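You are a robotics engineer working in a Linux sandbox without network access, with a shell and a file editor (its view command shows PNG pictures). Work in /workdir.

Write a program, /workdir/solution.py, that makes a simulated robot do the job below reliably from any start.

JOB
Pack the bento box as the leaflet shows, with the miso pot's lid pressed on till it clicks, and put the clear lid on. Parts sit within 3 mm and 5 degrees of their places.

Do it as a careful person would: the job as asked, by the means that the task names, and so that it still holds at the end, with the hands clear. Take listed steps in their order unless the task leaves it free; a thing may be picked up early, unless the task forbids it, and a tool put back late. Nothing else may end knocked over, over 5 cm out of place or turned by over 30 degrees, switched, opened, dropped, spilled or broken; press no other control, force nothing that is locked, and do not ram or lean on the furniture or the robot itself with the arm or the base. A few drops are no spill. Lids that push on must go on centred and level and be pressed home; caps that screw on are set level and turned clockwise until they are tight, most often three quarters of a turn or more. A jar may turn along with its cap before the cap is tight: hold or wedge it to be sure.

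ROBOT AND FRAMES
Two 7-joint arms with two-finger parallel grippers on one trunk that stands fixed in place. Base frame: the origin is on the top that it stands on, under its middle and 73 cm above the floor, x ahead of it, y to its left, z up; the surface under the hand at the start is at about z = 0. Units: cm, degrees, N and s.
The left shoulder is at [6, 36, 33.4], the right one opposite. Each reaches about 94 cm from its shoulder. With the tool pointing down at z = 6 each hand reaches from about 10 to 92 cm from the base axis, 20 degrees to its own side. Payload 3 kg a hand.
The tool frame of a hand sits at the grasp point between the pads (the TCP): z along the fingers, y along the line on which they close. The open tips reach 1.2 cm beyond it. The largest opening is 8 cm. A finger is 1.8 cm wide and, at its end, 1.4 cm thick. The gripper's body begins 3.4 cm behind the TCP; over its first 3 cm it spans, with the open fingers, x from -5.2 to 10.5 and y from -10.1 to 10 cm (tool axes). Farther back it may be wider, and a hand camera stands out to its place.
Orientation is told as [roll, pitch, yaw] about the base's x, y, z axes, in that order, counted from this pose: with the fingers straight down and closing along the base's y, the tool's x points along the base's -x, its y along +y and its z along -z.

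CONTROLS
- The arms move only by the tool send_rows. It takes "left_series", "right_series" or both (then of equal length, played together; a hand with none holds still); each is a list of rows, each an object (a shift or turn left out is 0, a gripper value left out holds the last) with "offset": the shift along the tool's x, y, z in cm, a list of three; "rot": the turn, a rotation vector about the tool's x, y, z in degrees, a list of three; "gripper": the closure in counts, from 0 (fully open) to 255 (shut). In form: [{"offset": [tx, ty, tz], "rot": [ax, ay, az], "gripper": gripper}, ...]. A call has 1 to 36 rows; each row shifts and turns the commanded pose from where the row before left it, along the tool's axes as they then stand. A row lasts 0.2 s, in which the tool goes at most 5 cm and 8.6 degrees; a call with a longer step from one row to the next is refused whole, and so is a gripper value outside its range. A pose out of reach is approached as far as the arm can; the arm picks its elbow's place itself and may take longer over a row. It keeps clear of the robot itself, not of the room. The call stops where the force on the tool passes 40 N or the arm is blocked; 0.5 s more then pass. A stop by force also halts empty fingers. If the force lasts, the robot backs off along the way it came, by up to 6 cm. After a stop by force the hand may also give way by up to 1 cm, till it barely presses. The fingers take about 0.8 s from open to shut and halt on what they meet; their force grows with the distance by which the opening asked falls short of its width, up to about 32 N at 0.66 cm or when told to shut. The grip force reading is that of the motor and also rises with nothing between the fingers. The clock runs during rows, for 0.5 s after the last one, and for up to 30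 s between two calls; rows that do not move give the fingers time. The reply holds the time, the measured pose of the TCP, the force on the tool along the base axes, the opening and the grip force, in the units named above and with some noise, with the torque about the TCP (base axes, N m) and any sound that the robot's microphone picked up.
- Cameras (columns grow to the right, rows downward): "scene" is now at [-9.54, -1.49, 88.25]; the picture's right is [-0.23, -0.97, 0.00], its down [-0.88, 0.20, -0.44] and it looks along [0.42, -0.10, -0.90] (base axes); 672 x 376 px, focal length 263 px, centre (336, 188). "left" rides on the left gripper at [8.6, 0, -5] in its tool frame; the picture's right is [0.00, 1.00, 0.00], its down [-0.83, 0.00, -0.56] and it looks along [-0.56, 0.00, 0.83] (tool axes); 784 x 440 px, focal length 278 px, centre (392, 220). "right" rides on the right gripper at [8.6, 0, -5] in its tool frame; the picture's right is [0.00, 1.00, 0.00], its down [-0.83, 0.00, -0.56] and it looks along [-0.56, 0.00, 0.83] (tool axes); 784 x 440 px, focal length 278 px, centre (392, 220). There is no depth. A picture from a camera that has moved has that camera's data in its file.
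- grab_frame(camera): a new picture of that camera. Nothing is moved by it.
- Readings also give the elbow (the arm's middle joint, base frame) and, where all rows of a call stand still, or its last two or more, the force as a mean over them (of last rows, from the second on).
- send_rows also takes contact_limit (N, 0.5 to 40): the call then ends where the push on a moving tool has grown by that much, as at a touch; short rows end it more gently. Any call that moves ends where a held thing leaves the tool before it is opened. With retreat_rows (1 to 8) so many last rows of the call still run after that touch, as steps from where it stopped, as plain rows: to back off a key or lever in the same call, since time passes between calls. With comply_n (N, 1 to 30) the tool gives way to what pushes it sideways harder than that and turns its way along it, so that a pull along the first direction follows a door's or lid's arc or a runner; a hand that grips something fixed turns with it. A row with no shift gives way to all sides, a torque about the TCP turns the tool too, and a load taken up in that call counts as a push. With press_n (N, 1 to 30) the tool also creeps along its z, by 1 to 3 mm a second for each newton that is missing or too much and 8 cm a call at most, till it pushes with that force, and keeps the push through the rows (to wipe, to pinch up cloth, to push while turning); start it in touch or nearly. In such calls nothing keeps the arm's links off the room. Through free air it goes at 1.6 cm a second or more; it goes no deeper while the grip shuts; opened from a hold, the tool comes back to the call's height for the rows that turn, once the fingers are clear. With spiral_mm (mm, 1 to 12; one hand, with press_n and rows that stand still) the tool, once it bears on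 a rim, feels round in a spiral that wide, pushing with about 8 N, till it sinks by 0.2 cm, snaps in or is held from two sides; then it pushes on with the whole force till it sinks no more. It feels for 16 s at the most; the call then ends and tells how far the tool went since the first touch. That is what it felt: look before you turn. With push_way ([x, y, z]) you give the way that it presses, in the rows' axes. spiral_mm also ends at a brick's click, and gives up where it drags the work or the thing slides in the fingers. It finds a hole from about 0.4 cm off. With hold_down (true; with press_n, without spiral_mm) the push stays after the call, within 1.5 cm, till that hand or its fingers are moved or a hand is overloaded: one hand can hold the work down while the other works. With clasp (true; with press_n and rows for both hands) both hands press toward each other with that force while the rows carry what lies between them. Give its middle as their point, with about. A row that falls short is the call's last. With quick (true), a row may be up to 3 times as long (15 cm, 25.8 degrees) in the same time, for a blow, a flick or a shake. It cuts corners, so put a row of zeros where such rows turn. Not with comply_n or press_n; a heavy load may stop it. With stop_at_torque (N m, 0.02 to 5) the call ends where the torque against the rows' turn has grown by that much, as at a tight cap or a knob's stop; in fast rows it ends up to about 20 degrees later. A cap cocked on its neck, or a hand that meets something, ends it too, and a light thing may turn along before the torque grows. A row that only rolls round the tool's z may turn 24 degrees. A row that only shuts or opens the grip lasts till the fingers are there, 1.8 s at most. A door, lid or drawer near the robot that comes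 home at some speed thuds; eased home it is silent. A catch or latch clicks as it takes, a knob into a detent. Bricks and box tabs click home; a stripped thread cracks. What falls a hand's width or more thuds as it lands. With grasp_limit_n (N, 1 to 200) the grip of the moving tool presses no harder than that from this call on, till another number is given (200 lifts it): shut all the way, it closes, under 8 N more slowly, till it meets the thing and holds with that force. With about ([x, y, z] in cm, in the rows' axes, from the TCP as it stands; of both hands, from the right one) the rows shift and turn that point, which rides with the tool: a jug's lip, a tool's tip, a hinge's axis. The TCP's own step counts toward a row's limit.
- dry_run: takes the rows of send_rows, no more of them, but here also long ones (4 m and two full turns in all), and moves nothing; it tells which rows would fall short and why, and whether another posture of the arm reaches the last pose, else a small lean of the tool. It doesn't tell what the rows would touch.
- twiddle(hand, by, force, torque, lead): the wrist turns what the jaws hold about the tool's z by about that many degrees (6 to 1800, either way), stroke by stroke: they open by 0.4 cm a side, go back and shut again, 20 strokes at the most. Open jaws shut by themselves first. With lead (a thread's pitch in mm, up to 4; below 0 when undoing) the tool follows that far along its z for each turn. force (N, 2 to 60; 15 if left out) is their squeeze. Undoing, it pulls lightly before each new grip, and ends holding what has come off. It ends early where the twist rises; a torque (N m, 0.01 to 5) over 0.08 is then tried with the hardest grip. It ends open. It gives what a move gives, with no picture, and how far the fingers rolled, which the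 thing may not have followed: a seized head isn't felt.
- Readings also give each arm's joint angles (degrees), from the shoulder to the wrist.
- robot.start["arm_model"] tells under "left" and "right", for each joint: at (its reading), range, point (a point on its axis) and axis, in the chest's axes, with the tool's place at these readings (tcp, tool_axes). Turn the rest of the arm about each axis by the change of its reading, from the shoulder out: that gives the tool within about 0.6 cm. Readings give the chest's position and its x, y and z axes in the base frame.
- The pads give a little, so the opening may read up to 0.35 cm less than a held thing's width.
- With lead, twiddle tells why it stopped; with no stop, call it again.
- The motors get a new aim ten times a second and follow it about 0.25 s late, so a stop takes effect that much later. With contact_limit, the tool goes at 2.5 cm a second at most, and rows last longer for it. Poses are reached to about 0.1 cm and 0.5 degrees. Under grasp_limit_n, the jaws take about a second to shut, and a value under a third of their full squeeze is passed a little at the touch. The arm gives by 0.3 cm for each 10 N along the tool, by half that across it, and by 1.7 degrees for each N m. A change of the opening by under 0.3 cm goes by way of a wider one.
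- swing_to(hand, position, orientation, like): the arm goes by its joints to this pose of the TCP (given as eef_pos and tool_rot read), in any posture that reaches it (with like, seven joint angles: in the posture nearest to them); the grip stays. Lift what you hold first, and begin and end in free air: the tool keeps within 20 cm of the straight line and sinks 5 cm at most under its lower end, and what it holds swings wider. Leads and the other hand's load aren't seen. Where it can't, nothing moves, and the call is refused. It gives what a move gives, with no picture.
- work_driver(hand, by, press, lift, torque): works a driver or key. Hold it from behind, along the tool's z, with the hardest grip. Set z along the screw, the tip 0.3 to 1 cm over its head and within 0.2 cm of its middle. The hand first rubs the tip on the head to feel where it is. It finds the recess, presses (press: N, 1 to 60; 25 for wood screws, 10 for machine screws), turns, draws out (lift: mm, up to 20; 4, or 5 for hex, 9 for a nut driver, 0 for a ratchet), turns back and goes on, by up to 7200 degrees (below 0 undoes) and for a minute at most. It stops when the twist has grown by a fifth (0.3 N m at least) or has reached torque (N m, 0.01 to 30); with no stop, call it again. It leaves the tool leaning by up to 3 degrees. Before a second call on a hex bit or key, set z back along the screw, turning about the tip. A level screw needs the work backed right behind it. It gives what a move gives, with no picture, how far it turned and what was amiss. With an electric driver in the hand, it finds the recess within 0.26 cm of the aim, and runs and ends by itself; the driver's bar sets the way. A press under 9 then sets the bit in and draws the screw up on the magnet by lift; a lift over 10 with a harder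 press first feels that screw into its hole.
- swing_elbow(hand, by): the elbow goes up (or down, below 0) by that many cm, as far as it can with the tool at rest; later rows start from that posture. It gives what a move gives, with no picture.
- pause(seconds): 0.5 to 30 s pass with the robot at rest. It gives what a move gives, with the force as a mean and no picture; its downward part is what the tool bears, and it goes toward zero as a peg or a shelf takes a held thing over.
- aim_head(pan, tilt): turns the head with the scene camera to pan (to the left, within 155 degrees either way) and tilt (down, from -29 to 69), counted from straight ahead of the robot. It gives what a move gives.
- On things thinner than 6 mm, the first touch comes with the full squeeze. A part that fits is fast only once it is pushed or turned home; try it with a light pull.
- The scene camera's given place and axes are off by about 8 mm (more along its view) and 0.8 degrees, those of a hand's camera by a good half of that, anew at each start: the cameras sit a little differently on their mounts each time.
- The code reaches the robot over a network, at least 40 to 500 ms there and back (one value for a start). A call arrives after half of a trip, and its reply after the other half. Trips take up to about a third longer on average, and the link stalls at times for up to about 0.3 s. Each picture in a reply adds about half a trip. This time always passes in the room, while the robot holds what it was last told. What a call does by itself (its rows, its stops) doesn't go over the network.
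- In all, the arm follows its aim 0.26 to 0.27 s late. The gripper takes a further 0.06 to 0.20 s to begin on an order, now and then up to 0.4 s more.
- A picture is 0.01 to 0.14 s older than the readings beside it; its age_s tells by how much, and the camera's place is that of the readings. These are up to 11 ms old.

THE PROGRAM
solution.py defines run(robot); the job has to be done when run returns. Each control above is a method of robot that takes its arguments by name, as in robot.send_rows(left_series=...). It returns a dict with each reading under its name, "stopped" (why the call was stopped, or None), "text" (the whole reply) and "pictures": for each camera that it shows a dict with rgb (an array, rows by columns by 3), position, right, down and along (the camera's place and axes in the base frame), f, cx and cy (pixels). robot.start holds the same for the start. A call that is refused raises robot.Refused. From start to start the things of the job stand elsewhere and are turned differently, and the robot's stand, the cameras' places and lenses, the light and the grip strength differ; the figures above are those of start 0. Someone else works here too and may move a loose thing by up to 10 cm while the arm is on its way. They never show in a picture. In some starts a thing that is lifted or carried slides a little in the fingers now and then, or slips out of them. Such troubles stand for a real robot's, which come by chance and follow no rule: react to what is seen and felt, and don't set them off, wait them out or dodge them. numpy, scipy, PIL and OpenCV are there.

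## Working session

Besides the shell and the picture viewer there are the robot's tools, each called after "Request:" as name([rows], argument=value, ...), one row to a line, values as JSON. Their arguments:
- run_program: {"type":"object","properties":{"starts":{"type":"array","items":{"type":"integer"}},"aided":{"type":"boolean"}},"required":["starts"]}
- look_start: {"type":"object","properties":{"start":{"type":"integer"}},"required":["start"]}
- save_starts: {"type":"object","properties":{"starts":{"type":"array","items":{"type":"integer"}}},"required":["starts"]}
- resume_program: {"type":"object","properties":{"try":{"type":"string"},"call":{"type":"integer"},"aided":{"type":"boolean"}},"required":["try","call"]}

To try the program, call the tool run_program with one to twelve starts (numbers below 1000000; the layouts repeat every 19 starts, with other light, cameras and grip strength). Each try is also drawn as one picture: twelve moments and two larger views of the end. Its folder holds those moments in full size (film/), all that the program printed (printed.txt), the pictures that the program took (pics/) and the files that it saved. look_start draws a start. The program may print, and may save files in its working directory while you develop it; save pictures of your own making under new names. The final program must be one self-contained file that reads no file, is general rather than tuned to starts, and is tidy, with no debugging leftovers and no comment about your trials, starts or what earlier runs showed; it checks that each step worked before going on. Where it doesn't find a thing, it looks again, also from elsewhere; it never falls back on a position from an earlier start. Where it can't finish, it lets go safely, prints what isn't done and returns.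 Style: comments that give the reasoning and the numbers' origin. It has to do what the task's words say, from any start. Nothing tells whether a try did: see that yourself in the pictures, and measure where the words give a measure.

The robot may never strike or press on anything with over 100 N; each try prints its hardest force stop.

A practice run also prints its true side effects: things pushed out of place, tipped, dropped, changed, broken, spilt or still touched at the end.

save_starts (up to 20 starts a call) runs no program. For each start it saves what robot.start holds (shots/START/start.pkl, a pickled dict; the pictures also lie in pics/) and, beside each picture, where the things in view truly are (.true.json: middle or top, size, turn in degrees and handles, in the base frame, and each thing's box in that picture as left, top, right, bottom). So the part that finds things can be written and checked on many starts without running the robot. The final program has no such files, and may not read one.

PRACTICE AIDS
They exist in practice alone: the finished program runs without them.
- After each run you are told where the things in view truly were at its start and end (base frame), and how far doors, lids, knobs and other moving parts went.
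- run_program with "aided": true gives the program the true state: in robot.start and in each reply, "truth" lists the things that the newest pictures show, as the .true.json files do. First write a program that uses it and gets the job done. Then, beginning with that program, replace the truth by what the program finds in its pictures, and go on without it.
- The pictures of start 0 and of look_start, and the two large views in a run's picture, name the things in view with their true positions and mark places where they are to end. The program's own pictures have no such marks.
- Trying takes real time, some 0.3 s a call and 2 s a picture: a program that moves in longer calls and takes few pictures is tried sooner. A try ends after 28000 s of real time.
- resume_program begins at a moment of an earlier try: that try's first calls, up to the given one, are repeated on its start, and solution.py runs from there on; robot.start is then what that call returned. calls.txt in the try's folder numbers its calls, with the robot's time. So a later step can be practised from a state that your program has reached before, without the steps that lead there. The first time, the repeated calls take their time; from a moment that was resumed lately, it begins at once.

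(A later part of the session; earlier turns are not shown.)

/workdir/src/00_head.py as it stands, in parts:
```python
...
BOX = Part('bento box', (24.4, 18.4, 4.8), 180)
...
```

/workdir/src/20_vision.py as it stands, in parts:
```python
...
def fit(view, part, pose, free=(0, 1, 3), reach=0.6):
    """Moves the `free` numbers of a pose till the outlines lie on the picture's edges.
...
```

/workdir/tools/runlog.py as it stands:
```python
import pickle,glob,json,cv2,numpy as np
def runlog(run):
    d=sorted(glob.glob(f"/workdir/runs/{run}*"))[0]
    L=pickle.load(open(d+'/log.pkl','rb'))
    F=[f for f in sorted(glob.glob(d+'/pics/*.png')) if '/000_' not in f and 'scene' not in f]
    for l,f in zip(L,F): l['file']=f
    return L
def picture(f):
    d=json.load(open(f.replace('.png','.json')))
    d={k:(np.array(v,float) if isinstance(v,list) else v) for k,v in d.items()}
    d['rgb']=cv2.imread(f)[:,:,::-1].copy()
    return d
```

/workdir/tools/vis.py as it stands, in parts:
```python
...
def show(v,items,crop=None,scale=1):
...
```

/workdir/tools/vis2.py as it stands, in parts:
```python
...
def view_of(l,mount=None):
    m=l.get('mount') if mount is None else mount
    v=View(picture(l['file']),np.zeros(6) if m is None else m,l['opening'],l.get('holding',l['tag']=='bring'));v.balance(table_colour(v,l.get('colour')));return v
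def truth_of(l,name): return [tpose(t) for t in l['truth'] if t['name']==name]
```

```bash
cd /workdir; cat src/25_dev.py; sed -n 1,330p src/30_job.py
```

```text
import pickle,sys,traceback
np.set_printoptions(suppress=True,precision=2,linewidth=250)
NOTES=open('notes.txt','w',buffering=1)
def note(*a): print(*[('%.2f'%x if isinstance(x,float) else x) for x in a if x is not None],file=NOTES)
class Dev:
    def __init__(s): s.log=[];s.T=None;s.tag=None;s.calls=0;s.clock=0
    def wrap(s,robot):
        class R:
            Refused=robot.Refused;start=robot.start
            def __getattr__(_,n):
                def call(**k):
                    s.calls+=1;r=getattr(robot,n)(**k);s.clock=r.get('clock',s.clock)
                    if n=='grab_frame':
                        s.T=r.get('truth');f=sys._getframe(1);P=f.f_locals['self'];a=P.arm
                        names=[x.name for x in traceback.extract_stack()[-6:-1] if x.name not in('look','look_from','look_down_on','<listcomp>','mark')]
                        s.log.append(dict(tag=s.tag or names[-1],side=a.side,truth=s.T or [],at=a.at,opening=a.opening,holding=a.holding,mount=P.mounts.get(a.side),box=P.box,call=s.calls,colour=P.colours.get(a.side),things=[(t.part.name,t.pose.copy()) for t in P.things]));s.tag=None
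                        pickle.dump(s.log,open('log.pkl','wb'));note('   [pic %d call %d t %.0f %s]'%(len(s.log)-1,s.calls,s.clock,s.log[-1]['tag']))
                    elif 'heard' in r.get('text','') or (r.get('stopped') and 'as much as was asked' not in r.get('text','')): note('   <%d>'%s.calls,s.extra(r))
                    return r
                return call
        return R()
    def extra(s,a):
        t=a['text'] if isinstance(a,dict) else a.text
        return ' | '.join(l[:110].replace('; the commanded pose is now the measured one','') for l in t.split('\n') if not l.startswith(('left','right','chest','head','clock','truth')))
    def true(s,part,near):
        c=[t for t in s.T or [] if t['name']==part.name]
        if not c: return None,None
        t=min(c,key=lambda t:apart(t['centre'],near));return np.array([*t['centre'][:2],t['foot_top_z'][0],t['yaw']],float),t
    def error(s,part,pose):
        p,t=s.true(part,pose)
        if p is None: return None
        e=pose-p;e[3]=wrap(e[3],part.period) if part.period else 0
        return 'err %s'%e+(' tilt %d'%t['tilt'] if t['tilt']>1 else '')
    def slide(s,arm,part,held):
        p,t=s.true(part,arm.at)
        if p is None: return None
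        e=relative(arm.at[:4],p)-held;e[3]=wrap(e[3],part.period) if part.period else 0
        return 'slide %s tilt %d'%(e,t['tilt'])
    def result(s,part,pose,place,box):
        p,t=s.true(part,pose);b,_=s.true(BOX,pose)
        if p is None or b is None: return None
        b[3]=-90+wrap(b[3]+90,180);b[3]=np.clip(box[3],b[3]-.5,b[3]+.5);e=relative(b,p)-place;e[3]=wrap(e[3],part.period) if part.period else 0
        return '%s tilt %d top %.1f'%(e,t['tilt'],t['foot_top_z'][1])
    def mark(s,P,tag): s.tag=tag;P.look()
DEV=Dev()


# ------------------------------------------------------------------ gripping

# tool: the tool's pose; width: of the thing between the fingers; opening: before closing.
Grip = namedtuple('Grip', 'arm tool width opening')
HOVER = 4.6   # the last look is taken from this far above a grip
DIVIDERS = (LONG_DIVIDER, SHORT_DIVIDER)


def clearance(tool, opening, obstacles):
    """Least distance between the hand and the obstacles' points, or the board's level."""
    axes, blocks = tool_axes(*tool[3:]), hand_blocks(opening)
    lowest = tool[2] + np.minimum(blocks[:3, 0] * axes[2], blocks[:3, 1] * axes[2]).sum(1).min()
    points = (obstacles[np.hypot(*(obstacles[:, :2] - tool[:2]).T) < 15] - tool[:3]) @ axes
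    points[:, 1] = np.abs(points[:, 1])
    beyond = np.maximum(blocks[:, None, 0] - points, points - blocks[:, None, 1])
    gaps = np.linalg.norm(np.maximum(beyond, 0), axis=2) + np.minimum(beyond.max(2), 0)
    return min(gaps.min(initial=9.0), lowest - BOARD)


def base_gap(arm, tool):
    """How far the hand's body is from the axis of the other arm's base; it needs about 10 cm."""
    corners = np.array([[x, side * high[1], high[2]] for low, high in hand_blocks(0)[:3]
                        for x in (low[0], high[0]) for side in np.linspace(-1, 1, 5)])
    points = corners @ tool_axes(*tool[3:]).T + tool[:3]
    return np.hypot(*(points[:, :2] - arm.other_shoulder[:2]).T).min()


def wall_points(part, pose, inset=0.0):
    """Points all over a thing's sides."""
    a, b, height = np.array(part.size) - [2 * inset, 2 * inset, 0]
    if part is CLEAR_LID:
        height = 1.3
    if part.period == 180:
        corners = np.array([[a, b], [-a, b], [-a, -b], [a, -b], [a, b]]) / 2
        edge = np.vstack([np.linspace(p, q, int(apart(p, q) / 0.6) + 2)
                          for p, q in zip(corners, corners[1:])])
    else:
        edge = heading(np.arange(0, 360, 15)).T * a / 2
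    return placed(pose, np.vstack([np.c_[edge, np.full(len(edge), z)] for z in np.arange(height, 0, -1.0)]))


def covers(part, pose, point, margin=0.0):
    """Whether a point lies within a thing's outline, seen from above."""
    x, y = relative(pose, np.r_[point[:2], 0, 0])[:2]
    if part.period != 180:
        return np.hypot(x, y) < part.size[0] / 2 + margin
    return abs(x) < part.size[0] / 2 + margin and abs(y) < part.size[1] / 2 + margin


def tool_to_put(goal, held, like):
    """The tool's pose, near `like`, that brings a thing held at `held` (in its frame) to `goal`."""
    tool = np.append(compose(goal, relative(held, np.zeros(4))), like[4])
    tool[3] = like[3] + wrap(tool[3] - like[3])
    return tool


# ------------------------------------------------------------------ the table

# Places from which the hand's camera looks down to search the table; the first
# three take in all of it, the others look past what the fingers may have hidden.
STATIONS = [(38, -5, 40), (40, -33, 34), (31, 20, 34),
            (46, 8, 34), (38, 28, 30), (46, -18, 32), (28, -32, 32), (22, 8, 30), (48, -40, 36)]
# Things that are easily told go first; a doubtful one can't then be taken to lie on them.
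SEARCH_ORDER = (CLEAR_LID, POT_LID, GREEN_CUP, ORANGE_CUP, OMELETTE, SUSHI, RICE, POT,
                LONG_DIVIDER, SHORT_DIVIDER, TOMATO, MEATBALL)
SURE = 0.4    # likeness times the outline's support, above which a thing counts as seen


class Table:
    """What is where, as seen by the hands' cameras."""

    def __init__(self, robot):
        self.robot = robot
        self.arms = {side: Arm(robot, side) for side in ('right', 'left')}
        self.mounts, self.colours = {}, {}
        self.arm = None      # the one at work; the other waits out of its way
        self.box = None
        self.things = []

    def look(self):
        arm = self.arm
        picture = self.robot.grab_frame(camera=arm.side)['pictures'][arm.side]
        view = View(picture, self.mounts.get(arm.side, np.zeros(6)), arm.opening, arm.holding)
        self.colours[arm.side] = table_colour(view, self.colours.get(arm.side))
        if self.colours[arm.side] is None:
            raise Trouble('the table is not to be seen')
        view.balance(self.colours[arm.side])
        return view

    def look_from(self, x, y, z, yaw=0.0, pitch=CAMERA_DOWN):
        """Looks with the camera there, or as near to that as the arm gets with ease."""
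        arm = self.arm
        tool = tool_for_camera(x, y, z, yaw, pitch)
        tool[3] = arm.yaw_for(tool, yaw)
        tool[0] -= overreach(tool)
        outward = heading(arm.azimuth(tool)) * (1 if apart(tool, arm.shoulder) < 50 else -1)
        for _ in range(30):
            if arm.ease(tool) > 1.5 and base_gap(arm, tool) > 12:
                break
            tool[:2] += outward if arm.ease(tool) <= 1.5 else heading(bearing(tool[:2] - arm.other_shoulder[:2]))
        arm.travel(tool, opening=None if arm.holding else 8)
        return self.look()

    def look_down_on(self, place, z, pitch=24.0):
        """Looks straight down on a place, with as little turning of the hand as will do.

        At the usual pitch the place shows well clear of the fingers.
        """
        arm = self.arm
        if arm.holding:
            # A load is kept level, so the camera stands back instead.
            back = (z - RIM) * np.tan(np.radians(25.5 - arm.aim[4]))
            return self.look_from(*place[:2] - back * heading(arm.aim[3]), z, *arm.aim[3:])

        def awkwardness(yaw):
            tool = tool_for_camera(*place[:2], z, yaw, pitch)
            return (abs(yaw - arm.aim[3]) + 60 * max(0, 3 - arm.ease(tool))
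                    + 60 * max(0, 12 - base_gap(arm, tool)) + 20 * max(0, tool[0] - 48))
        yaws = [arm.aim[3], *arm.sign * np.arange(0.0, 181, 45)]
        return self.look_from(*place[:2], z, min(yaws, key=awkwardness), pitch)

    def use(self, arm):
        if arm is self.arm:
            return
        for other in self.arms.values():
            if other is not arm:
                other.park()
        self.arm = arm
        if self.box is None:
            # The hand starts above the leaflet, which stands 26 cm high.
            arm.move(raised(arm.aim, max(arm.aim[2], 34)))
        elif arm.side not in self.mounts:
            self.calibrate()
        else:
            # The two arms read places about 1 mm apart.
            self.locate_box()

    def calibrate(self):
        """Finds how the camera really sits on the hand: it may be off by up to 1 cm.

        Shifted views tell the camera's turn, turned views its shift.
        """
        s = self.arm.sign
        for _ in range(3):
            views = [self.look_from(self.box[0] + dx, self.box[1] + dy, *rest) for dx, dy, *rest in (
                (3, 14 * s, 27), (3, -14 * s, 27), (-6, 0, 20, 0, 0),
                (0, -11 * s, 19, 90 * s, 0), (9, 0, 20, 180 * s, 0))]
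            mount, box, agreement = calibrate(views, self.box)
            note('calibrated', self.arm.side, mount, box, agreement)  # DEV
            if agreement > 0.25:
                self.mounts[self.arm.side], self.box = mount, box
                return
            # The pictures disagree if the box was moved between them.
            self.find_box()
        raise Trouble('the box does not keep still enough to set the camera by')

    def foot_height(self, view, part, pose):
        """What a thing stands on: the box's floor, the rack, the board or the table."""
        if part in (BOX, CLEAR_LID):
            return 0.0
        if covers(BOX, self.box, pose):
            return FLOOR
        if part in DIVIDERS:
            return RACK
        around = view.project(pose[:3] * [1, 1, 0] + ring(*np.add(part.size[:2], 1.6), BOARD))[None]
        board, table = (view.sample(view.paint(paint), around).sum() for paint in ('board', 'table'))
        return BOARD if board > table else 0.0

    @staticmethod
    def measure(view, part, pose):
        """Fits a thing that is near `pose`. Gives its pose, and how sure it is to be there."""
        pose, agreement = fit(view, part, pose, (0, 1, 3) if part.period == 180 else (0, 1))
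        if part is SUSHI:
            turn = filling_turn(view, pose)
            if turn is None:
                return pose, 0.0
            pose[3] += wrap(turn - pose[3])
        return pose, agreement * min(likeness(view, part, pose), 1)

    def candidates(self, view, part, middle, radius):
        """(sureness, pose) of all that looks like `part` near a place, the surest first."""
        level = {BOX: 0, CLEAR_LID: 0, LONG_DIVIDER: RACK, SHORT_DIVIDER: RACK}.get(part, BOARD / 2)
        found = []
        for pose in matches(view, part, middle, radius, level):
            foot = self.foot_height(view, part, pose)
            ray = pose[:3] + [0, 0, part.size[2] * 0.7] - view.position
            pose[:3] += ray * (foot - level) / ray[2]
            pose, sureness = self.measure(view, part, pose)
            found.append((sureness, pose))
        return sorted(found, key=lambda entry: -entry[0])

    def taken(self, part, pose, but=None):
        """Whether this place is known to hold another thing."""
        return any(covers(thing.part, thing.pose, pose, 0.5) or covers(part, pose, thing.pose)
                   for thing in self.things if thing is not but)

    def find_box(self):
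        for station in STATIONS:
            view = self.look_from(*station)
            for pose in matches(view, BOX, view.position, 22, 0)[:2]:
                # Till the camera is set, the box may seem 1 cm too high or too low.
                pose, agreement = fit(view, BOX, pose, (0, 1, 2, 3), 1.0)
                if agreement * likeness(view, BOX, pose) > 0.65:
                    self.set_box(pose * [1, 1, 0, 1])
                    return
        raise Trouble('the box is not to be found')

    def set_box(self, pose):
        """The box is the same both ways round; its x axis is taken to point to the right."""
        pose[3] = -90 + wrap(pose[3] + 90, 180)
        for thing in self.things:
            if covers(BOX, self.box, thing.pose):
                thing.pose = compose(pose, relative(self.box, thing.pose))
        self.box = pose

    def see_box(self, view):
        """Measures the box again. Tells whether the picture showed it well."""
        pose, sureness = fit(view, BOX, self.box, reach=0.5)
        if sureness < 0.55:
            for sureness, pose in self.candidates(view, BOX, self.box, 13)[:1]:
                sureness -= 0.1
        note('   box', pose - self.box, sureness, DEV.error(BOX, pose))  # DEV
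        if sureness >= 0.55:
            self.set_box(pose)
        return sureness >= 0.55

    def locate_box(self):
        """Measures the box with all of its rim in view, looking again if it has moved."""
        low = 31 if self.arm.holding else 26
        for z in (low, low + 9, low + 2):
            before = self.box
            if (self.see_box(self.look_down_on(self.box, z, CAMERA_DOWN))
                    and apart(before, self.box) < 2 and z < low + 9):
                return
        self.find_box()

    def box_still(self, view):
        """Whether a close, slanting picture (good to 0.2 cm) shows the box where it was."""
        pose, agreement = fit(view, BOX, self.box, reach=0.5)
        note('   box still?', pose - self.box, agreement, DEV.error(BOX, self.box))  # DEV
        return agreement > 0.35 and apart(pose, self.box) < 0.3 and abs(pose[3] - self.box[3]) < 1.3

    def survey(self):
        """Finds all that is still to be packed, looking from one station after another."""
        wanted = [part for part, _ in LEAFLET]
        self.things = [thing for thing in self.things if thing.place is not None]
        for thing in self.things:
            wanted.remove(thing.part)
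        views = [self.look_from(*station) for station in STATIONS[:2]]
        for station in STATIONS[2:]:
            views.append(self.look_from(*station))
            for part in SEARCH_ORDER:
                found = [entry for view in views if part in wanted
                         for entry in self.candidates(view, part, view.position, 0.75 * view.position[2])]
                for sureness, pose in sorted(found, key=lambda entry: -entry[0]):
                    # The box's walls mirror things, so it takes more to believe in one there.
                    if (part in wanted and not self.taken(part, pose)
                            and sureness > SURE + 0.15 * covers(BOX, self.box, pose, 1.0)):
                        self.things.append(Thing(part, pose))
                        wanted.remove(part)
                        note('found', part.name, pose, sureness, DEV.error(part, pose))  # DEV
            if not wanted:
                return
            views = []
        raise Trouble('not found: ' + ', '.join(part.name for part in wanted))

    def see(self, view, thing, radius=13.0):
        """Measures a thing again, where it was or else near by. Tells whether it was seen."""
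        part = thing.part
        pose, sureness = self.measure(view, part, thing.pose)
        if sureness < SURE + 0.15 and radius:
            others = [entry for entry in self.candidates(view, part, thing.pose, radius)
                      if not self.taken(part, entry[1], thing)]
            if others and others[0][0] > sureness + 0.1:
                sureness, pose = others[0]
        note('   see', part.name, pose, '%.2f' % sureness, DEV.error(part, pose))  # DEV
        if sureness > SURE:
            pose[3] = thing.pose[3] + (wrap(pose[3] - thing.pose[3], part.period) if part.period else 0)
            thing.pose = pose
        return sureness > SURE

    def inspect(self, thing):
        """Measures the box and a thing in it in one picture, from straight above the thing."""
        for z in (18, 23):
            view = self.look_down_on(thing.pose, z)
            if not self.see_box(view):
                self.locate_box()
            elif apart(view.position, thing.pose) < 6 and self.see(view, thing, 2.0):
                return True
        return False

    def find(self, thing):
        """Looks for a thing that is not where it was: from above that place, then all over."""
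        thing.place = None
        view = self.look_down_on(thing.pose, 27)
        self.see_box(view)
        if not self.see(view, thing, 20):
            self.locate_box()
            self.survey()

    def obstacles(self, but):
        return np.vstack([wall_points(BOX, self.box), wall_points(BOX, self.box, 0.4)]
                         + [wall_points(thing.part, thing.pose) for thing in self.things if thing is not but])

    def free_spots(self, thing):
        """Poses on the board or table, with room all round, where a thing can be set down."""
        view = self.look_from(32, 18, 30, self.arm.sign * 45.0)
        xs, ys = np.arange(12, 48, 0.25), np.arange(-30, 40, 0.25)
        spots = []
        for paint, z in (('board', BOARD), ('table', 0.0)):
            bare = cv2.blur(view.from_above(view.paint(paint) * view.clear, xs, ys, z), (3, 3)) > 0.5
            room = cv2.distanceTransform(np.pad(bare, 1).astype(np.uint8), cv2.DIST_L2, 5)[1:-1, 1:-1] * 0.25
            spots += [np.array([xs[i], ys[j], z, self.box[3]])
                      for i, j in np.argwhere(room[::6, ::6] > 3.6) * 6]
        return spots


# ------------------------------------------------------------------ the job

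class Packer(Table):

    def grips(self, arm, thing, pitches):
        """Ways for this arm to grip a thing from above, clear of all else."""
        part, pose = thing.part, thing.pose
        obstacles = self.obstacles(thing)
        tight = covers(BOX, self.box, pose)
        if part is CLEAR_LID:
            turns = {turn: (6.0, 1.2)[turn % 180 == 0] for turn in (0, 90, 180, 270)}
        elif part.period == 180:
            turns = {turn: part.size[turn % 180 == 0] for turn in (0, 90, 180, 270)}
```

```bash
cd /workdir; sed -n 330,744p src/30_job.py
```

```text
            turns = {turn: part.size[turn % 180 == 0] for turn in (0, 90, 180, 270)}
        else:
            turns = {turn: part.size[1] for turn in range(0, 360, 15)}
        # In the box there may be room only for a shallower, narrower grip.
        sizes = [(bite, spare) for bite in np.arange(part.bite, 0.24, -0.15)[:9 if tight else 1]
                 for spare in ((2.0,) if part is CLEAR_LID else (1.4, 0.8, 0.45))]
        for pitch, (turn, width) in product(pitches, turns.items()):
            for bite, spare in sizes if width < 7 else []:
                height = part.size[2] - bite + TIP * np.cos(np.radians(pitch))
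                tool = np.append(compose(pose, np.array([0, 0, height, turn])), pitch)
                tool[:2] += heading(tool[3]) * 0.8 * np.sin(np.radians(pitch))
                tool[3] = arm.yaw_for(tool, tool[3])
                if min(arm.ease(tool), arm.ease(raised(tool, TRAVEL + 1)), base_gap(arm, tool) - 9.5) < 0:
                    break
                shifted = (tool + np.r_[shift * heading(tool[3] + 90), 0, 0, 0]
                           for shift in ((0, 0.1, -0.1, 0.2, -0.2) if tight else (0,)))
                tool = next((t for t in shifted if clearance(t, width + spare, obstacles) > 0.11), None)
                if tool is not None:
                    yield Grip(arm, tool, width, width + spare)
                    break

    def puts(self, grip, thing, goal):
        """Poses of the tool that set the thing at `goal`, the fingers closing across the box."""
        part, held = thing.part, relative(grip.tool[:4], thing.pose)
        if part.period == 0:
            yaws = [goal[3] + held[3], goal[3] + held[3] + 180]
        elif part is CLEAR_LID or part in DIVIDERS or abs(wrap(held[3], 180)) < 1:
            yaws = [goal[3], goal[3] + 180][:360 // part.period]
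        else:
            yaws = []
        if part is OMELETTE and yaws:
            yaws = [thing.pose[3] + wrap(goal[3] - thing.pose[3], 180)]
        for yaw in yaws:
            tool = tool_to_put(np.append(goal[:3], yaw), held, grip.tool)
            tool[3] = grip.arm.yaw_for(tool, tool[3])
            yield tool

    def effort(self, grip, put):
        """How awkward a grip and its put are; infinite if out of reach."""
        arm, tool = grip.arm, grip.tool
        ease = min(arm.ease(pose) for pose in (tool, put, raised(put, max(put[2], TRAVEL + 1))))
        if ease < 0:
            return np.inf
        cost = (60 * (arm.side == 'left') + 2 * abs(tool[4]) - 30 * (grip.opening - grip.width)
                + 60 * max(0, 2 - ease) + 30 * max(0, 11.5 - base_gap(arm, tool))
                + 0.2 * abs(put[3] - tool[3]) + 0.2 * abs(put[3] - 90 * arm.sign))
        # Beyond the box stands the leaflet: there the hand's long side is kept
        # parallel to it, and the camera toward the robot.
        if tool[0] > self.box[0] + 10 and abs(tool[1] - self.box[1]) < 24 and tool[2] < 3:
            cost += 1.5 * abs(wrap(tool[3]))
        return cost

    def choose(self, options):
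        """The easiest of the (grip, put) options that the robot confirms to be in reach."""
        ranked = sorted(((self.effort(*option), k) for k, option in enumerate(options)))
        for cost, k in ranked[:20]:
            grip, put = options[k]
            if cost < np.inf:
                arm = grip.arm
                self.use(arm)
                if arm.can_follow(*arm.route(arm.aim, grip.tool), *arm.route(grip.tool, put)):
                    return grip, put
                note('   no', arm.side, grip.tool, put, base_gap(arm, grip.tool))  # DEV
        return None

    def plan(self, thing, goal):
        """A grip, where to bring it, and whether that is the goal or a stop on the way."""
        part = thing.part
        pitches = (0, 15, 25, 33, 40) if part is CLEAR_LID else (0,)
        choice = self.choose([(grip, put) for arm in self.arms.values()
                              for grip in self.grips(arm, thing, pitches)
                              for put in self.puts(grip, thing, goal)])
        if choice:
            return *choice, True
        # No upright hand gets both ends. It is fetched with a leaning one, and set
        # down, square to the box, at a spot that both hands reach upright.
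        spots = sorted(self.free_spots(thing), key=lambda spot: apart(spot, thing.pose) + 3 * sum(
            max(0, 3 - arm.ease(np.r_[spot[:2], TRAVEL + 1, 90 * arm.sign, 0])) * 10 for arm in self.arms.values()))
        obstacles, options = self.obstacles(thing), []
        for arm in self.arms.values():
            for grip in self.grips(arm, thing, (0, -10, -18, -25, -31, 15, 30, 40)):
                held = relative(grip.tool[:4], thing.pose)
                for spot in spots[:12:3]:
                    put = tool_to_put(spot if part.period else np.append(spot[:3], thing.pose[3]), held, grip.tool)
                    put[3] = arm.yaw_for(put, put[3])
                    if clearance(put, grip.opening, obstacles) > 0.3:
                        options.append((grip, put))
                        break
        choice = self.choose(options)
        if not choice:
            raise Trouble(f'the {part.name} is out of reach')
        return *choice, False

    def sight(self, thing, grip):
        """Brings the hand over a thing. Gives the grip's pose, or None if the thing has moved."""
        arm, part, planned = self.arm, thing.part, thing.pose.copy()
        # A long thing, or one in the box, shows well only from above; the close
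        # look then just has to tell that nothing has moved since.
        large, boxed = part.size[0] > 10, covers(BOX, self.box, planned)
        seen = True
        if part in DIVIDERS:
            view = self.look_from(planned[0] - 3.5, planned[1], 24, wrap(planned[3] + 90, 180), 14)
            pose = between_ends(view, part, thing.pose) if self.see(view, thing) else None
            seen = pose is not None
            if seen:
                thing.pose = pose
                note('   ends', DEV.error(part, pose))  # DEV
        elif large:
            seen = self.see(self.look_from(*planned[:2], 24, wrap(planned[3] + 90, 180)), thing)
        elif boxed:
            seen = self.inspect(thing)
        if seen and apart(thing.pose, planned) < 1.0:
            tool = tool_to_put(thing.pose, relative(grip.tool[:4], planned), grip.tool)
            arm.travel(raised(tool, max(tool[2] + HOVER, 7.2)), opening=grip.opening)
            view = self.look()
            if large:
                pose, agreement = fit(view, part, thing.pose, reach=0.3)
                note('   hover', relative(thing.pose, pose), agreement)  # DEV
                seen = agreement > 0.25 and abs(relative(thing.pose, pose)[1]) < 0.3
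            elif not boxed:
                seen = self.see(view, thing)
        if not seen:
            self.find(thing)
        elif apart(thing.pose, planned) < 1.0 and abs(thing.pose[3] - planned[3]) < 10:
            return tool_to_put(thing.pose, relative(grip.tool[:4], planned), grip.tool)
        return None

    def take(self, thing, grip):
        """Grips a thing. Gives its pose in the tool's frame, or None if it has to be planned anew."""
        arm, part = self.arm, thing.part
        tool = self.sight(thing, grip)
        if tool is None:
            return None
        if abs(arm.opening - grip.opening) > 0.12:
            arm.open_to(grip.opening)
        # In the box the fingers first have to pass between wall and divider.
        boxed = covers(BOX, self.box, thing.pose)
        above = raised(tool, RIM + TIP + 0.2 if boxed else tool[2] + part.bite + 0.5)
        if arm.feel_to(above) and arm.trim(above, 0.05 if boxed else 0.12) and arm.feel_to(tool):
            arm.shut(part.force)
            note('   shut', arm.at - tool, arm.opening)  # DEV
            # The pads give, so the opening reads up to 0.35 less than the width.
            arm.holding = max(grip.width - 0.5, 0.15) < arm.opening < grip.width + 0.25
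        if not arm.holding:
            note('   MISSED', arm.at - tool, arm.opening, DEV.mark(self, 'missed'))  # DEV
            arm.open_to(grip.opening)
            arm.move(raised(arm.aim, TRAVEL), step=2.0)
            self.find(thing)
            return None
        self.origin = grip._replace(tool=arm.at.copy())
        # The fingers have centred and squared it; along them it is where it was seen.
        held = relative(arm.at[:4], thing.pose)
        held[1] = 0
        if part.period == 180:
            held[3] -= wrap(held[3], 90)
        return held

    def carry(self, held, place, put):
        """Carries the load over its place in the box, wherever that is by then.

        Gives the tool's pose that sets it down, or None if it did not get there.
        """
        arm = self.arm
        height = max(TRAVEL, RIM + 1.5 - held[2])
        for fresh in (False, True):
            tool = tool_to_put(compose(self.box, place), held, put)
            if not (arm.move(*arm.route(arm.aim, raised(tool, height), height), step=3.0) and arm.holding):
                return None
            if fresh or self.box_still(self.look()):
                note('   carried', arm.opening, DEV.slide(arm, self.part, held))  # DEV
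                return tool
            self.locate_box()

    def bring(self, thing, place):
        """One attempt to bring a thing to its place in the box. Tells whether it was put there."""
        part, goal = thing.part, compose(self.box, place)
        grip, put, direct = self.plan(thing, goal)
        self.part = part  # DEV
        note('BRING', part.name, thing.pose, grip.arm.side, grip.tool, '%.2f' % grip.opening, 'put', put, direct, self.arm.joints[2])  # DEV
        # The plan has settled which way round the thing goes in.
        end = compose(put[:4], relative(grip.tool[:4], thing.pose))
        place = np.append(place[:3], end[3] - self.box[3])
        shift_only = apart(thing.pose, goal) < 1.0 and abs(thing.pose[2] - goal[2]) < 0.3
        held = self.take(thing, grip)
        if held is None:
            return False
        arm, done = self.arm, False
        if not direct:
            tool = tool_to_put(end, held, put)
            if arm.travel(raised(tool, TRAVEL), step=3.0) and self.set_down(tool, 0.05):
                thing.pose = end
                return False
        elif shift_only:
            arm.feel_to(raised(arm.at, arm.at[2] + 0.4))
            done = self.set_down(tool_to_put(compose(self.box, place), held, put), part.drop / 2)
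        else:
            for attempt in range(3):
                tool = self.carry(held, place, put)
                done = tool is not None and self.put_in(part, tool, held, attempt)
                if done or tool is None or not arm.holding:
                    break
                note('   BLOCKED', arm.at - tool, DEV.mark(self, 'blocked'))  # DEV
                arm.move(raised(arm.aim, tool[2] - place[2] + RIM + 1.5), step=2.0)
                self.locate_box()
        if done:
            thing.pose = compose(self.box, place)
        elif arm.holding:
            self.put_back()
        else:
            note('   LOST', arm.at, arm.opening, DEV.mark(self, 'lost'))  # DEV
            thing.pose[:2] = arm.at[:2]
            arm.move(raised(arm.aim, max(arm.aim[2], TRAVEL)), step=2.0)
            self.find(thing)
        return done

    def put_in(self, part, tool, held, attempt):
        """Lowers the load into its place and lets go. Keeps hold of it if it is blocked."""
        if part in DIVIDERS:
            return self.slot_in(part, tool, held, attempt)
        if part is POT_LID:
            return self.cap(tool)
        if part is CLEAR_LID:
            return self.cover(tool)
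        return self.set_down(tool, part.drop)

    def release(self, by=None):
        """Opens no wider than there is room for in the box, and lifts the hand clear."""
        arm = self.arm
        arm.open_to(arm.opening + (by or (0.45 if arm.opening > 4 else 0.8)))
        arm.move(raised(arm.aim, max(TRAVEL, arm.aim[2] + 3)), step=2.0)

    def set_down(self, tool, drop):
        arm = self.arm
        near = raised(tool, tool[2] + drop + 0.4)
        if arm.feel_to(near) and arm.trim(near):
            arm.feel_to(raised(tool, tool[2] + drop), step=0.25)
        note('   down', arm.at - tool)  # DEV
        # A thing that has slid down in the fingers lands early; what
        # else it could come down on is at least 2 cm higher.
        if not arm.holding or arm.at[2] > near[2] + 0.4:
            return False
        self.release()
        return True

    def put_back(self):
        """Sets the load down where it was taken from."""
        arm, tool = self.arm, self.origin.tool
        note('   PUT BACK')  # DEV
        arm.travel(raised(tool, TRAVEL + 1), step=3.0)
        arm.feel_to(raised(tool, tool[2] + 3))
        arm.trim(raised(tool, tool[2] + 3))
        arm.feel_to(tool)
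        self.release()

    def press(self, tool, top, force):
        """Presses on a top with the shut finger tips. Gives the height at which they met it."""
        arm = self.arm
        arm.shut(200)
        arm.feel_to(raised(tool, top + TIP - 0.6), 3, 0.4)
        note('   touched', arm.at[2] - TIP, arm.clicks)  # DEV
        arm.feel_to(raised(tool, top + TIP - 1.6), force, 0.2)
        level = arm.at[2] - TIP
        note('   pressed', level, arm.clicks)  # DEV
        arm.move(raised(arm.aim, TRAVEL), step=2.0)
        return level

    def slot_in(self, part, tool, held, attempt):
        """A divider has only 1 mm of play at each end, so it goes in one end first.

        That end is dipped below the rim and slid against the wall, which nudges the light
        box along; the other end then has all the play. The ribs' bevels guide it sideways.
        """
        arm = self.arm
        along, across = heading(tool[3]), heading(tool[3] + 90)
        corner = np.array([held[0] + part.size[0] / 2, held[2]])
        aside = (0, 0.12, -0.12)[attempt]

        def pose(slide, height, tilt):
            c, s = heading(tilt)
            forward, up = corner @ [[c, -s], [s, c]]
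            return np.r_[tool[:2] + (corner[0] - forward + slide) * along + aside * across,
                         height - up, tool[3], tilt]
        above = pose(-0.27, RIM + 0.7, 4)
        # A push of over 3 N on an end would turn the divider in the fingers.
        if not (arm.feel_to(above, 2) and arm.trim(above, 0.05)):
            return False
        # The short one is held right above the long one, which the finger tips must not reach.
        lowest = FLOOR if part is LONG_DIVIDER else FLOOR + part.bite + 0.15
        for stage in ((-0.27, RIM - 0.45, 4), (0.22, RIM - 0.45, 4), (0.22, RIM - 0.45, 0),
                      (0.14, lowest + 0.5, 0)):
            free = arm.feel_to(pose(*stage), 2.2, 0.3) or arm.feel_to(pose(*stage), 2.2, 0.3)
            note('   slot', stage, free, arm.at - pose(*stage))  # DEV
            if not arm.holding or abs(arm.at[2] - pose(*stage)[2]) > 0.25:
                return False
        arm.feel_to(pose(0.14, lowest, 0), 2.2, 0.3)
        self.release()
        top = FLOOR + part.size[2]
        if self.press(arm.at, top, 6) > top + 0.3:
            raise Trouble(f'the {part.name} has jammed')
        return True

    def cap(self, tool):
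        """Sets the pot's lid on its neck and presses it till it clicks."""
        arm, clicks = self.arm, self.arm.clicks
        above = raised(tool, tool[2] + 1.1)
        if not (arm.feel_to(above) and arm.trim(above, 0.045)):
            return False
        arm.feel_to(tool, step=0.2)
        note('   lid touch', arm.at - tool)  # DEV
        if not arm.holding or arm.at[2] > tool[2] + 0.45:
            return False
        self.release()
        for force in (18, 32):
            if arm.clicks == clicks:
                self.press(tool, FLOOR + 3.1, force)
        if arm.clicks == clicks:
            raise Trouble('the pot lid does not click')
        return True

    def cover(self, tool):
        arm = self.arm
        above = raised(tool, tool[2] + 1.5)
        arm.feel_to(above)
        arm.trim(above, within=0.05)
        note('   above', arm.at - tool, DEV.mark(self, 'cover'))  # DEV
        for z in (0.7, 0.4, 0.1, -0.2, -0.5, -0.8):
            arm.move(raised(arm.aim, tool[2] + z), step=0.2)
            text = DEV.extra(arm)
            arm.rest()
            note('   probe', z, arm.at - tool, arm.force, arm.torque, text, DEV.extra(arm))  # DEV
            if arm.force[2] > 15:
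                break
        note(DEV.mark(self, 'covered'))  # DEV
        self.release(2.0)
        return True

    def miss(self, thing, place):
        """By what share of its tolerance (3 mm, 5 degrees) a thing is seen to be off its place."""
        part = thing.part
        if part in DIVIDERS or part is MEATBALL:
            # Touch has shown these to be in. Red on red, brown on orange can't be measured well.
            if part is MEATBALL: self.see_box(self.look_down_on(thing.pose, 18))  # DEV
            return 0.0
        if part is CLEAR_LID:
            self.look_down_on(self.box, 28, CAMERA_DOWN)
            return 0.0
        if not self.inspect(thing):
            self.find(thing)
            return np.inf
        offset = relative(self.box, thing.pose) - place
        turn = abs(wrap(offset[3], part.period)) if part.period else 0
        return max(np.hypot(*offset[:2]) / 0.3, turn / 5)

    def pack_one(self, part, place):
        """Brings a thing to its place and sets it right till it is well within the tolerance."""
        allowed = 0.6
        for _ in range(10):
            self.arm.lift_elbow()
            thing = min((thing for thing in self.things if thing.part is part and thing.place is None),
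                        key=lambda thing: apart(thing.pose, compose(self.box, place)))
            aim = place
            if part is POT_LID and not covers(BOX, self.box, thing.pose):
                pot = next(other for other in self.things if other.part is POT)
                self.inspect(pot)
                aim = np.r_[relative(self.box, pot.pose)[:2], place[2:]]
            if self.bring(thing, aim):
                miss = self.miss(thing, place)
                note('RESULT', part.name, (relative(self.box, thing.pose) - place)[:2], '%.2f' % miss, 'true', DEV.result(part, thing.pose, place, self.box))  # DEV
                if miss < allowed:
                    thing.place = place
                    if part is not CLEAR_LID:
                        self.locate_box()
                    return
                allowed = min(allowed + 0.1, 0.9)
        raise Trouble(f'the {part.name} could not be packed')

    def review(self):
        """Before the lid goes on, all in the box is looked over once more."""
        for thing in [thing for thing in self.things if thing.place is not None and thing.part is not POT]:
            place = thing.place
            miss = self.miss(thing, place)
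            note('REVIEW', thing.part.name, (relative(self.box, thing.pose) - place)[:2], '%.2f' % miss, 'true', DEV.result(thing.part, thing.pose, place, self.box))  # DEV
            if miss > 0.9:
                thing.place = None
                self.pack_one(thing.part, place)
        self.locate_box()

    def pack(self):
        self.use(self.arms['right'])
        self.find_box()
        self.calibrate()
        self.survey()
        for part, place in LEAFLET:
            if part is CLEAR_LID:
                self.review()
            self.pack_one(part, np.array(place, float))

    def withdraw(self):
        if self.arm.holding:
            self.put_back()
        self.arm.park()


def run(robot):
    robot = DEV.wrap(robot)  # DEV
    packer = Packer(robot)
    try:
        packer.pack()
    except (Trouble, robot.Refused) as trouble:
        steps = [part.name for part, _ in LEAFLET]
        for thing in packer.things:
            if thing.place is not None:
                steps.remove(thing.part.name)
        print(f'Stopped: {trouble}. Not done: {", ".join(steps)}.')
    packer.withdraw()
```

```bash
cd /workdir; ls runs | tail -12; for s in 1 4; do echo "=== $s"; grep -E "RESULT|REVIEW|MISSED|BLOCKED|LOST|calibrated|PUT BACK" runs/018_start$s/notes.txt | cut -c1-140; done
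```

```text
015_start15
016_start1
017_start1
017_start15
017_start3
017_start7
018_start1
018_start10
018_start15
018_start3
018_start4
018_start7
=== 1
calibrated right [-0.28  0.3  -0.24 -0.44 -0.07 -0.22] [ 28.4   -3.96   0.   -86.43] 0.55
RESULT long divider [0. 0.] 0.00 true [ 0.19 -0.11  5.8  -0.57] tilt 0 top 10.1
   BLOCKED [ 0.19  0.03  3.22 -0.03 -0.5 ]
RESULT short divider [0. 0.] 0.00 true [ 0.29 -0.22  5.7   0.36] tilt 0 top 10.0
RESULT rice roll [ 0.02 -0.09] 0.29 true [-0.05 -0.1   0.   -0.51] tilt 0 top 3.5
RESULT rice roll [-0.03 -0.06] 0.22 true [-0.03 -0.1   0.    0.3 ] tilt 0 top 3.5
RESULT rice roll [ 0.69 -0.1 ] 2.32 true [ 0.08 -0.04  0.    0.38] tilt 0 top 3.5
   MISSED [0.04 0.06 1.33 0.06 0.1 ] 5.48
   MISSED [-0.02 -0.04  0.03 -0.22  0.  ] 5.50
   MISSED [ 0.01 -0.01  1.89  0.25  0.2 ] 5.55
RESULT rice roll [0.18 0.07] 0.63 true [-0.72  0.01  0.    0.32] tilt 0 top 3.5
RESULT omelette slice [-0.11  0.12] 0.54 true [-0.02  0.17  0.   -0.01] tilt 0 top 2.9
RESULT omelette slice [0.16 0.11] 0.67 true [ 0.17  0.04  0.   -0.11] tilt 0 top 2.9
   MISSED [ 0.05  0.02  0.06 -0.01 -0.1 ] 5.25
   MISSED [0.06 0.11 0.18 0.08 0.2 ] 5.28
   MISSED [0.15 0.05 0.12 0.3  0.2 ] 5.30
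   MISSED [-0.03  0.01  0.33  0.    0.  ] 5.28
   MISSED [ 0.02 -0.03  0.95  0.44  0.1 ] 5.40
   MISSED [ 0.08 -0.02  0.2  -0.03 -0.1 ] 5.27
   MISSED [ 0.1  -0.06  0.09  0.03  0.  ] 5.25
RESULT omelette slice [ 0.08 -0.06] 0.33 true [ 0.06 -0.05  0.    0.88] tilt 0 top 2.9
RESULT orange side cup [ 0.   -0.11] 0.37 true [-0.05 -0.14  0.    0.  ] tilt 0 top 2.6
RESULT green side cup [0.01 0.01] 0.04 true [ 0.08 -0.07  0.    0.  ] tilt 0 top 2.6
   LOST [ 29.08  19.65   9.39 114.    -0.2 ] 1.70
RESULT meatball [-0. -0.] 0.00 true [ 0.28 -0.34 -0.8   0.  ] tilt 26 top 4.4
RESULT cherry tomato [-0.08 -0.1 ] 0.44 true [-0.02 -0.16  0.    0.  ] tilt 0 top 3.5
RESULT sushi roll [-0.03 -0.05] 1.05 true [-0.05 -0.    0.   -5.58] tilt 0 top 3.1
   MISSED [-0.09  0.12  0.09 -0.    0.2 ] 3.89
RESULT sushi roll [-0.06  0.  ] 0.19 true [-0.05  0.    0.   -0.5 ] tilt 0 top 3.1
RESULT sushi roll [-0.06 -0.08] 0.45 true [-0.03 -0.06  0.    1.68] tilt 0 top 3.1
calibrated left [-0.1   0.01  0.55  0.12 -0.14 -0.51] [ 28.34  -3.92   0.   -85.68] 0.26
RESULT miso pot [0.07 0.07] 0.32 true [-0.01  0.07  0.    0.  ] tilt 0 top 3.1
RESULT pot lid [0.09 0.09] 0.44 true
REVIEW pot lid [0.09 0.08] 0.41 true
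=== 4
calibrated right [-0.22  0.06  0.07 -0.22 -0.13  0.23] [ 31.09  -4.38   0.   -92.78] 0.49
RESULT long divider [-0.  0.] 0.00 true [-0.1  -0.1   5.7   0.78] tilt 1 top 10.2
RESULT short divider [-0.  0.] 0.00 true [-0.1  -0.01  5.7  -0.02] tilt 0 top 10.0
RESULT rice roll [-0.11 -0.01] 0.37 true [-0.16 -0.03  0.    0.14] tilt 0 top 3.5
RESULT rice roll [-0.08  0.09] 0.40 true [-0.17  0.06  0.   -0.76] tilt 0 top 3.5
RESULT rice roll [-0.12 -0.05] 0.44 true [-0.15 -0.03  0.    0.18] tilt 0 top 3.5
RESULT omelette slice [0.04 0.07] 0.53 true [ 0.03  0.04  0.   -0.88] tilt 0 top 2.9
RESULT omelette slice [0.08 0.07] 0.44 true [0.03 0.1  0.   0.03] tilt 0 top 2.9
RESULT orange side cup [ 0.03 -0.04] 0.17 true [ 0.07 -0.02  0.    0.  ] tilt 0 top 2.6
RESULT green side cup [-0.07 -0.06] 0.30 true [-0.1  -0.15  0.    0.  ] tilt 0 top 2.6
RESULT meatball [0. 0.] 0.00 true [-0.1  0.1  0.   0. ] tilt 0 top 3.7
   MISSED [-0.05  0.14  0.26  0.   -0.2 ] 2.39
   LOST [26.85 35.34  6.77 45.1  -0.7 ] 1.53
RESULT cherry tomato [-0.13 -0.06] 0.48 true [-0.1  -0.15  0.    0.  ] tilt 0 top 3.5
RESULT sushi roll [-0.02  0.07] 0.25 true [-0.1  -0.    0.   -0.49] tilt 0 top 3.1
RESULT sushi roll [-0.13  0.14] 0.62 true [-0.09  0.07  0.    1.62] tilt 0 top 3.1
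RESULT sushi roll [0.1 0.1] 0.57 true [ 0.12  0.09  0.   -2.22] tilt 0 top 3.1
calibrated left [ 0.6   0.25 -0.28 -0.28 -0.15  0.29] [ 31.36  -3.95   0.   -92.87] 0.31
RESULT miso pot [-0.04  0.04] 0.20 true [-0.07  0.07  0.    0.  ] tilt 0 top 3.1
   BLOCKED [ 0.07 -0.05  0.46 -0.11  0.1 ]
RESULT pot lid [-0.01  0.18] 0.61 true
RESULT pot lid [-0.04  0.08] 0.29 true
REVIEW pot lid [-0.04  0.08] 0.31 true
```

```bash
cd /workdir; grep -n -E "RESULT rice" runs/018_start1/notes.txt; awk 'NR>=95 && NR<=175' runs/018_start1/notes.txt | cut -c1-170
```

```text
91:RESULT rice roll [ 0.02 -0.09] 0.29 true [-0.05 -0.1   0.   -0.51] tilt 0 top 3.5
105:RESULT rice roll [-0.03 -0.06] 0.22 true [-0.03 -0.1   0.    0.3 ] tilt 0 top 3.5
119:RESULT rice roll [ 0.69 -0.1 ] 2.32 true [ 0.08 -0.04  0.    0.38] tilt 0 top 3.5
160:RESULT rice roll [0.18 0.07] 0.63 true [-0.72  0.01  0.    0.32] tilt 0 top 3.5
   [pic 25 call 110 t 182 sight]
   see rice roll [ 33.62  23.08   0.8  -88.29] 0.98 err [-0.08 -0.12  0.   -0.29]
   shut [ 0.02 -0.06  0.01  0.19  0.  ] 4.98
   [pic 26 call 116 t 193 carry]
   box still? [0.01 0.16 0.   0.69] 0.70 err [-0.06 -0.11  0.   -0.37]
   carried 4.98 slide [0.21 0.   0.03 0.4 ] tilt 0
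   down [-0.08  0.08  0.13 -0.03 -0.1 ]
   [pic 27 call 123 t 203 inspect]
   box [-0.01  0.02  0.    0.07] 0.79 err [-0.07 -0.09  0.   -0.3 ]
   see rice roll [ 32.77   2.41   0.5  -86.08] 0.90 err [-0.03 -0.09  0.   -0.08]
RESULT rice roll [-0.03 -0.06] 0.22 true [-0.03 -0.1   0.    0.3 ] tilt 0 top 3.5
   [pic 28 call 125 t 205 locate_box]
   box [ 0.02 -0.1   0.    0.  ] 0.86 err [-0.06 -0.2   0.   -0.3 ]
BRING rice roll [ 33.34  29.56   0.8  -88.93] right [33.34 29.56  4.1  91.07  0.  ] 6.40 put [33.08 -1.31  3.8  93.7   0.  ] True 29.50
   [pic 29 call 128 t 209 sight]
   see rice roll [ 33.39  29.58   0.8  -88.68] 0.93 err [-0.01 -0.12  0.   -0.68]
   shut [ 0.03 -0.04  0.01  0.28  0.1 ] 4.95
   [pic 30 call 134 t 220 carry]
   box still? [-0.    0.2   0.    0.07] 0.50 err [-0.06 -0.2   0.   -0.3 ]
   carried 4.95 slide [0.09 0.   0.   0.4 ] tilt 0
   down [-0.   -0.02  0.15  0.1   0.2 ]
   [pic 31 call 142 t 231 inspect]
   box [ 0.    0.66  0.   -0.08] 0.71 err [-0.05  0.47  0.   -0.38]
   see rice roll [ 33.03  -1.35   0.5  -85.89] 0.85 err [-0.07 -0.15  0.    0.11]
RESULT rice roll [ 0.69 -0.1 ] 2.32 true [ 0.08 -0.04  0.    0.38] tilt 0 top 3.5
BRING rice roll [ 33.03  -1.35   0.5  -85.89] right [33.13 -1.34  4.1  94.11  0.  ] 5.45 put [33.19 -0.65  4.1  93.62  0.  ] True 29.70
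   [pic 32 call 145 t 234 inspect]
   box [-0.01  0.08  0.   -0.06] 0.74 err [-0.06  0.55  0.   -0.44]
   see rice roll [ 33.03  -1.36   0.5  -85.66] 0.85 err [-0.07 -0.16  0.    0.34]
   [pic 33 call 147 t 236 sight]
   [pic 34 call 152 t 244 missed]
   MISSED [0.04 0.06 1.33 0.06 0.1 ] 5.48
   [pic 35 call 156 t 248 find]
   box [ 0.06 -0.65  0.    0.13] 0.91 err [ 0.   -0.1   0.   -0.31]
   see rice roll [ 33.05  -1.31   0.5  -85.94] 1.00 err [-0.05 -0.11  0.    0.06]
BRING rice roll [ 33.05  -1.31   0.5  -85.94] right [33.15 -1.31  4.1  94.06  0.  ] 5.45 put [33.24 -1.21  4.1  93.69  0.  ] True 36.70
   [pic 36 call 159 t 251 inspect]
   box [-0.06  0.66  0.   -0.03] 0.60 err [-0.06  0.56  0.   -0.34]
   see rice roll [ 33.04  -1.35   0.5  -85.58] 0.82 err [-0.06 -0.15  0.    0.42]
   [pic 37 call 161 t 254 sight]
   [pic 38 call 170 t 265 missed]
   MISSED [-0.02 -0.04  0.03 -0.22  0.  ] 5.50
   [pic 39 call 174 t 270 find]
   box [ 0.02 -0.66  0.    0.01] 0.90 err [-0.04 -0.1   0.   -0.33]
   see rice roll [ 33.01  -1.32   0.5  -85.81] 1.00 err [-0.09 -0.12  0.    0.19]
BRING rice roll [ 33.01  -1.32   0.5  -85.81] right [33.11 -1.31  4.1  94.19  0.  ] 5.45 put [33.19 -1.21  4.1  93.67  0.  ] True 39.40
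   [pic 40 call 177 t 273 inspect]
   box [-0.02  0.65  0.   -0.01] 0.57 err [-0.06  0.54  0.   -0.34]
   see rice roll [ 33.03  -1.33   0.5  -85.75] 0.87 err [-0.07 -0.13  0.    0.25]
   [pic 41 call 179 t 276 sight]
   [pic 42 call 184 t 283 missed]
   MISSED [ 0.01 -0.01  1.89  0.25  0.2 ] 5.55
   [pic 43 call 188 t 289 find]
   box [ 0.15 -0.64  0.    0.09] 0.90 err [-0.11 -0.09  0.   -0.25]
   see rice roll [ 33.12  -1.3    0.5  -86.44] 1.00 err [-0.08 -0.1   0.   -0.44]
BRING rice roll [ 33.12  -1.3    0.5  -86.44] right [33.22 -1.29  4.1  93.56  0.  ] 5.45 put [33.33 -1.2   4.1  93.75  0.  ] True 9.70
   [pic 44 call 193 t 295 inspect]
   box [-0.02  0.72  0.   -0.11] 0.60 err [-0.13  0.62  0.   -0.35]
   see rice roll [ 33.16  -1.33   0.5  -85.98] 0.81 err [-0.04 -0.13  0.    0.02]
   [pic 45 call 195 t 298 sight]
   shut [-0.08  0.04  0.05 -0.02  0.  ] 4.96
   down [ 0.12 -0.04  0.13 -0.15  0.  ]
   [pic 46 call 211 t 320 inspect]
   box [-0.02  0.15  0.    0.03] 0.65 err [-0.15  0.77  0.   -0.32]
   see rice roll [ 33.27  -0.51   0.5  -86.27] 0.82 err [-0.03 -0.11  0.   -0.27]
RESULT rice roll [0.18 0.07] 0.63 true [-0.72  0.01  0.    0.32] tilt 0 top 3.5
   [pic 47 call 213 t 322 locate_box]
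   box [ 0.03 -0.89  0.    0.16] 0.42 err [-0.12 -0.11  0.   -0.16]
   [pic 48 call 215 t 325 locate_box]
   box [ 0.05 -0.85  0.    0.08] 0.95 err [-0.09 -0.08  0.   -0.24]
   [pic 49 call 217 t 326 locate_box]
   box [-0.01 -0.    0.   -0.06] 0.90 err [-0.1  -0.08  0.   -0.29]
BRING omelette slice [ 25.6   16.25   0.8  -87.88] right [25.6  16.25  3.65 92.12  0.  ] 6.20 put [23.87  4.12  3.35 93.71  0.  ] True 13.20
   [pic 50 call 220 t 329 sight]
   see omelette slice [ 25.64  16.28   0.8  -87.85] 0.83 err [-0.06 -0.12  0.    0.15]
   shut [-0.05 -0.06 -0.05 -0.05  0.  ] 4.77
   [pic 51 call 226 t 339 carry]
   box still? [ 0.01 -0.04  0.   -0.02] 0.94 err [-0.1  -0.08  0.   -0.29]
   carried 4.77 slide [ 0.16 -0.05  0.    0.3 ] tilt 0
   down [0.04 0.07 0.38 0.09 0.  ]
   [pic 52 call 233 t 350 inspect]
```

```bash
cd /workdir; cat tools/vis2.py; cat /tmp/ed.py; ls runs/018_start1 | head -20; nproc
```

```text
exec(open('/workdir/tools/vis.py').read())
def view_of(l,mount=None):
    m=l.get('mount') if mount is None else mount
    v=View(picture(l['file']),np.zeros(6) if m is None else m,l['opening'],l.get('holding',l['tag']=='bring'));v.balance(table_colour(v,l.get('colour')));return v
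def truth_of(l,name): return [tpose(t) for t in l['truth'] if t['name']==name]
def sub(f,a,b,n=1):
    s=open(f).read();assert s.count(a)>=1,(f,a);open(f,'w').write(s.replace(a,b) if n==0 else s.replace(a,b,n))
def between(f,a,b,new):
    s=open(f).read();i=s.index(a);j=s.index(b,i) if b else len(s);open(f,'w').write(s[:i]+new+s[j:])
H,A,V,J,D=['/workdir/src/%s.py'%n for n in ('00_head','10_arm','20_vision','30_job','25_dev')]
calls.txt
film
film.png
log.pkl
notes.txt
pics
printed.txt
solution.py
2
```

```bash
cd /workdir; cat tools/vis.py; cat > /tmp/a.py <<'E'
exec(open('/workdir/tools/vis2.py').read())
L=runlog('018_start1')
l=L[31];v=view_of(l)
b=np.array(l['box']);p,s=fit(v,BOX,b,reach=.5);print(b,p,s,truth_of(l,'bento box'))
im=show(v,[(BOX,p)],None,2)
cv2.imwrite('/workdir/view/a.png',im)
E
python3 /tmp/a.py
```

```text
import sys,time;sys.path.insert(0,'/workdir/tools')
for f in ('00_head','10_arm','20_vision'): exec(open(f'/workdir/src/{f}.py').read())
from runlog import *;from mont import mont
np.set_printoptions(suppress=True,precision=2,linewidth=200)
PARTS={p.name:p for p in LOOKS}
def tpose(t):
    p=PARTS[t['name']];y=t['yaw']
    if p.period==180: y=-90+wrap(y+90,180)
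    return np.array([*t['centre'][:2],t['foot_top_z'][0],y],float)
def load(run,verbose=False):
    L=runlog(run);tab={};M={}
    for l in L:
        v=View(picture(l['file']),np.zeros(6),l['opening']);tab[l['side']]=table_colour(v,tab.get(l['side']));v.balance(tab[l['side']]);l['view']=v
    for side in tab:
        C=[l for l in L if l['side']==side and l['tag']=='calib'][:5]
        box=[tpose(t) for t in C[0]['truth'] if t['name']=='bento box'][0]
        t0=time.time();m,b,q=calibrate([l['view'] for l in C],box)
        if verbose: print(run,side,'mount',m,'box err',b-box,'q %.2f'%q,'t %.1f'%(time.time()-t0),tab[side])
        for l in L:
            if l['side']==side: l['view'].remount(m);l['box']=b
    return L
def show(v,items,crop=None,scale=1):
    im=np.clip(v.rgb*200*(0.6+0.4*v.clear[...,None]),0,255).astype(np.uint8)[:,:,::-1]
    im=cv2.resize(im,None,fx=scale,fy=scale,interpolation=cv2.INTER_CUBIC)
    for part,pose in items:
        for paint,body in LOOKS[part].bodies:
            P,_=outline(v,pose,body)
            for u in (v.project(placed(pose,P))+.5)*scale-.5: cv2.circle(im,tuple(np.round(u).astype(int)),0,(0,255,255),-1)
        e=find_edges(v,pose,LOOKS[part].bodies,0.15)
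        for u in (e.pixels+.5)*scale-.5: cv2.circle(im,tuple(np.round(u).astype(int)),0,(255,0,255),-1)
    if crop is not None:
        u=((v.project(crop[0][:3]+[0,0,1.3])+.5)*scale).astype(int);h=crop[1]
        im=cv2.copyMakeBorder(im,h,h,h,h,0)[u[1]:u[1]+2*h,u[0]:u[0]+2*h]
    return im[::-1,::-1].copy()
RUNS=('012','013_start15','013_start13','013_start17','013_start10')
def joined(first,second):
    A=load(first);B=load(second);out=[]
    for side in ('right',):
        C=[l for l in A if l['side']==side and l['tag']=='calib'];box=[tpose(t) for t in C[0]['truth'] if t['name']=='bento box'][0]
        m,b,q=calibrate([l['view'] for l in C],box)
        for l in A+B:
            if l['side']==side and l['tag']!='early': l['view'].remount(m);l['box']=b;out.append(l)
    return out
[ 28.74  -4.     0.   -86.3 ] [ 28.79  -3.97   0.   -86.41] 0.29333333333333333 [array([ 28.8,  -3.8,   0. , -86. ])]
```

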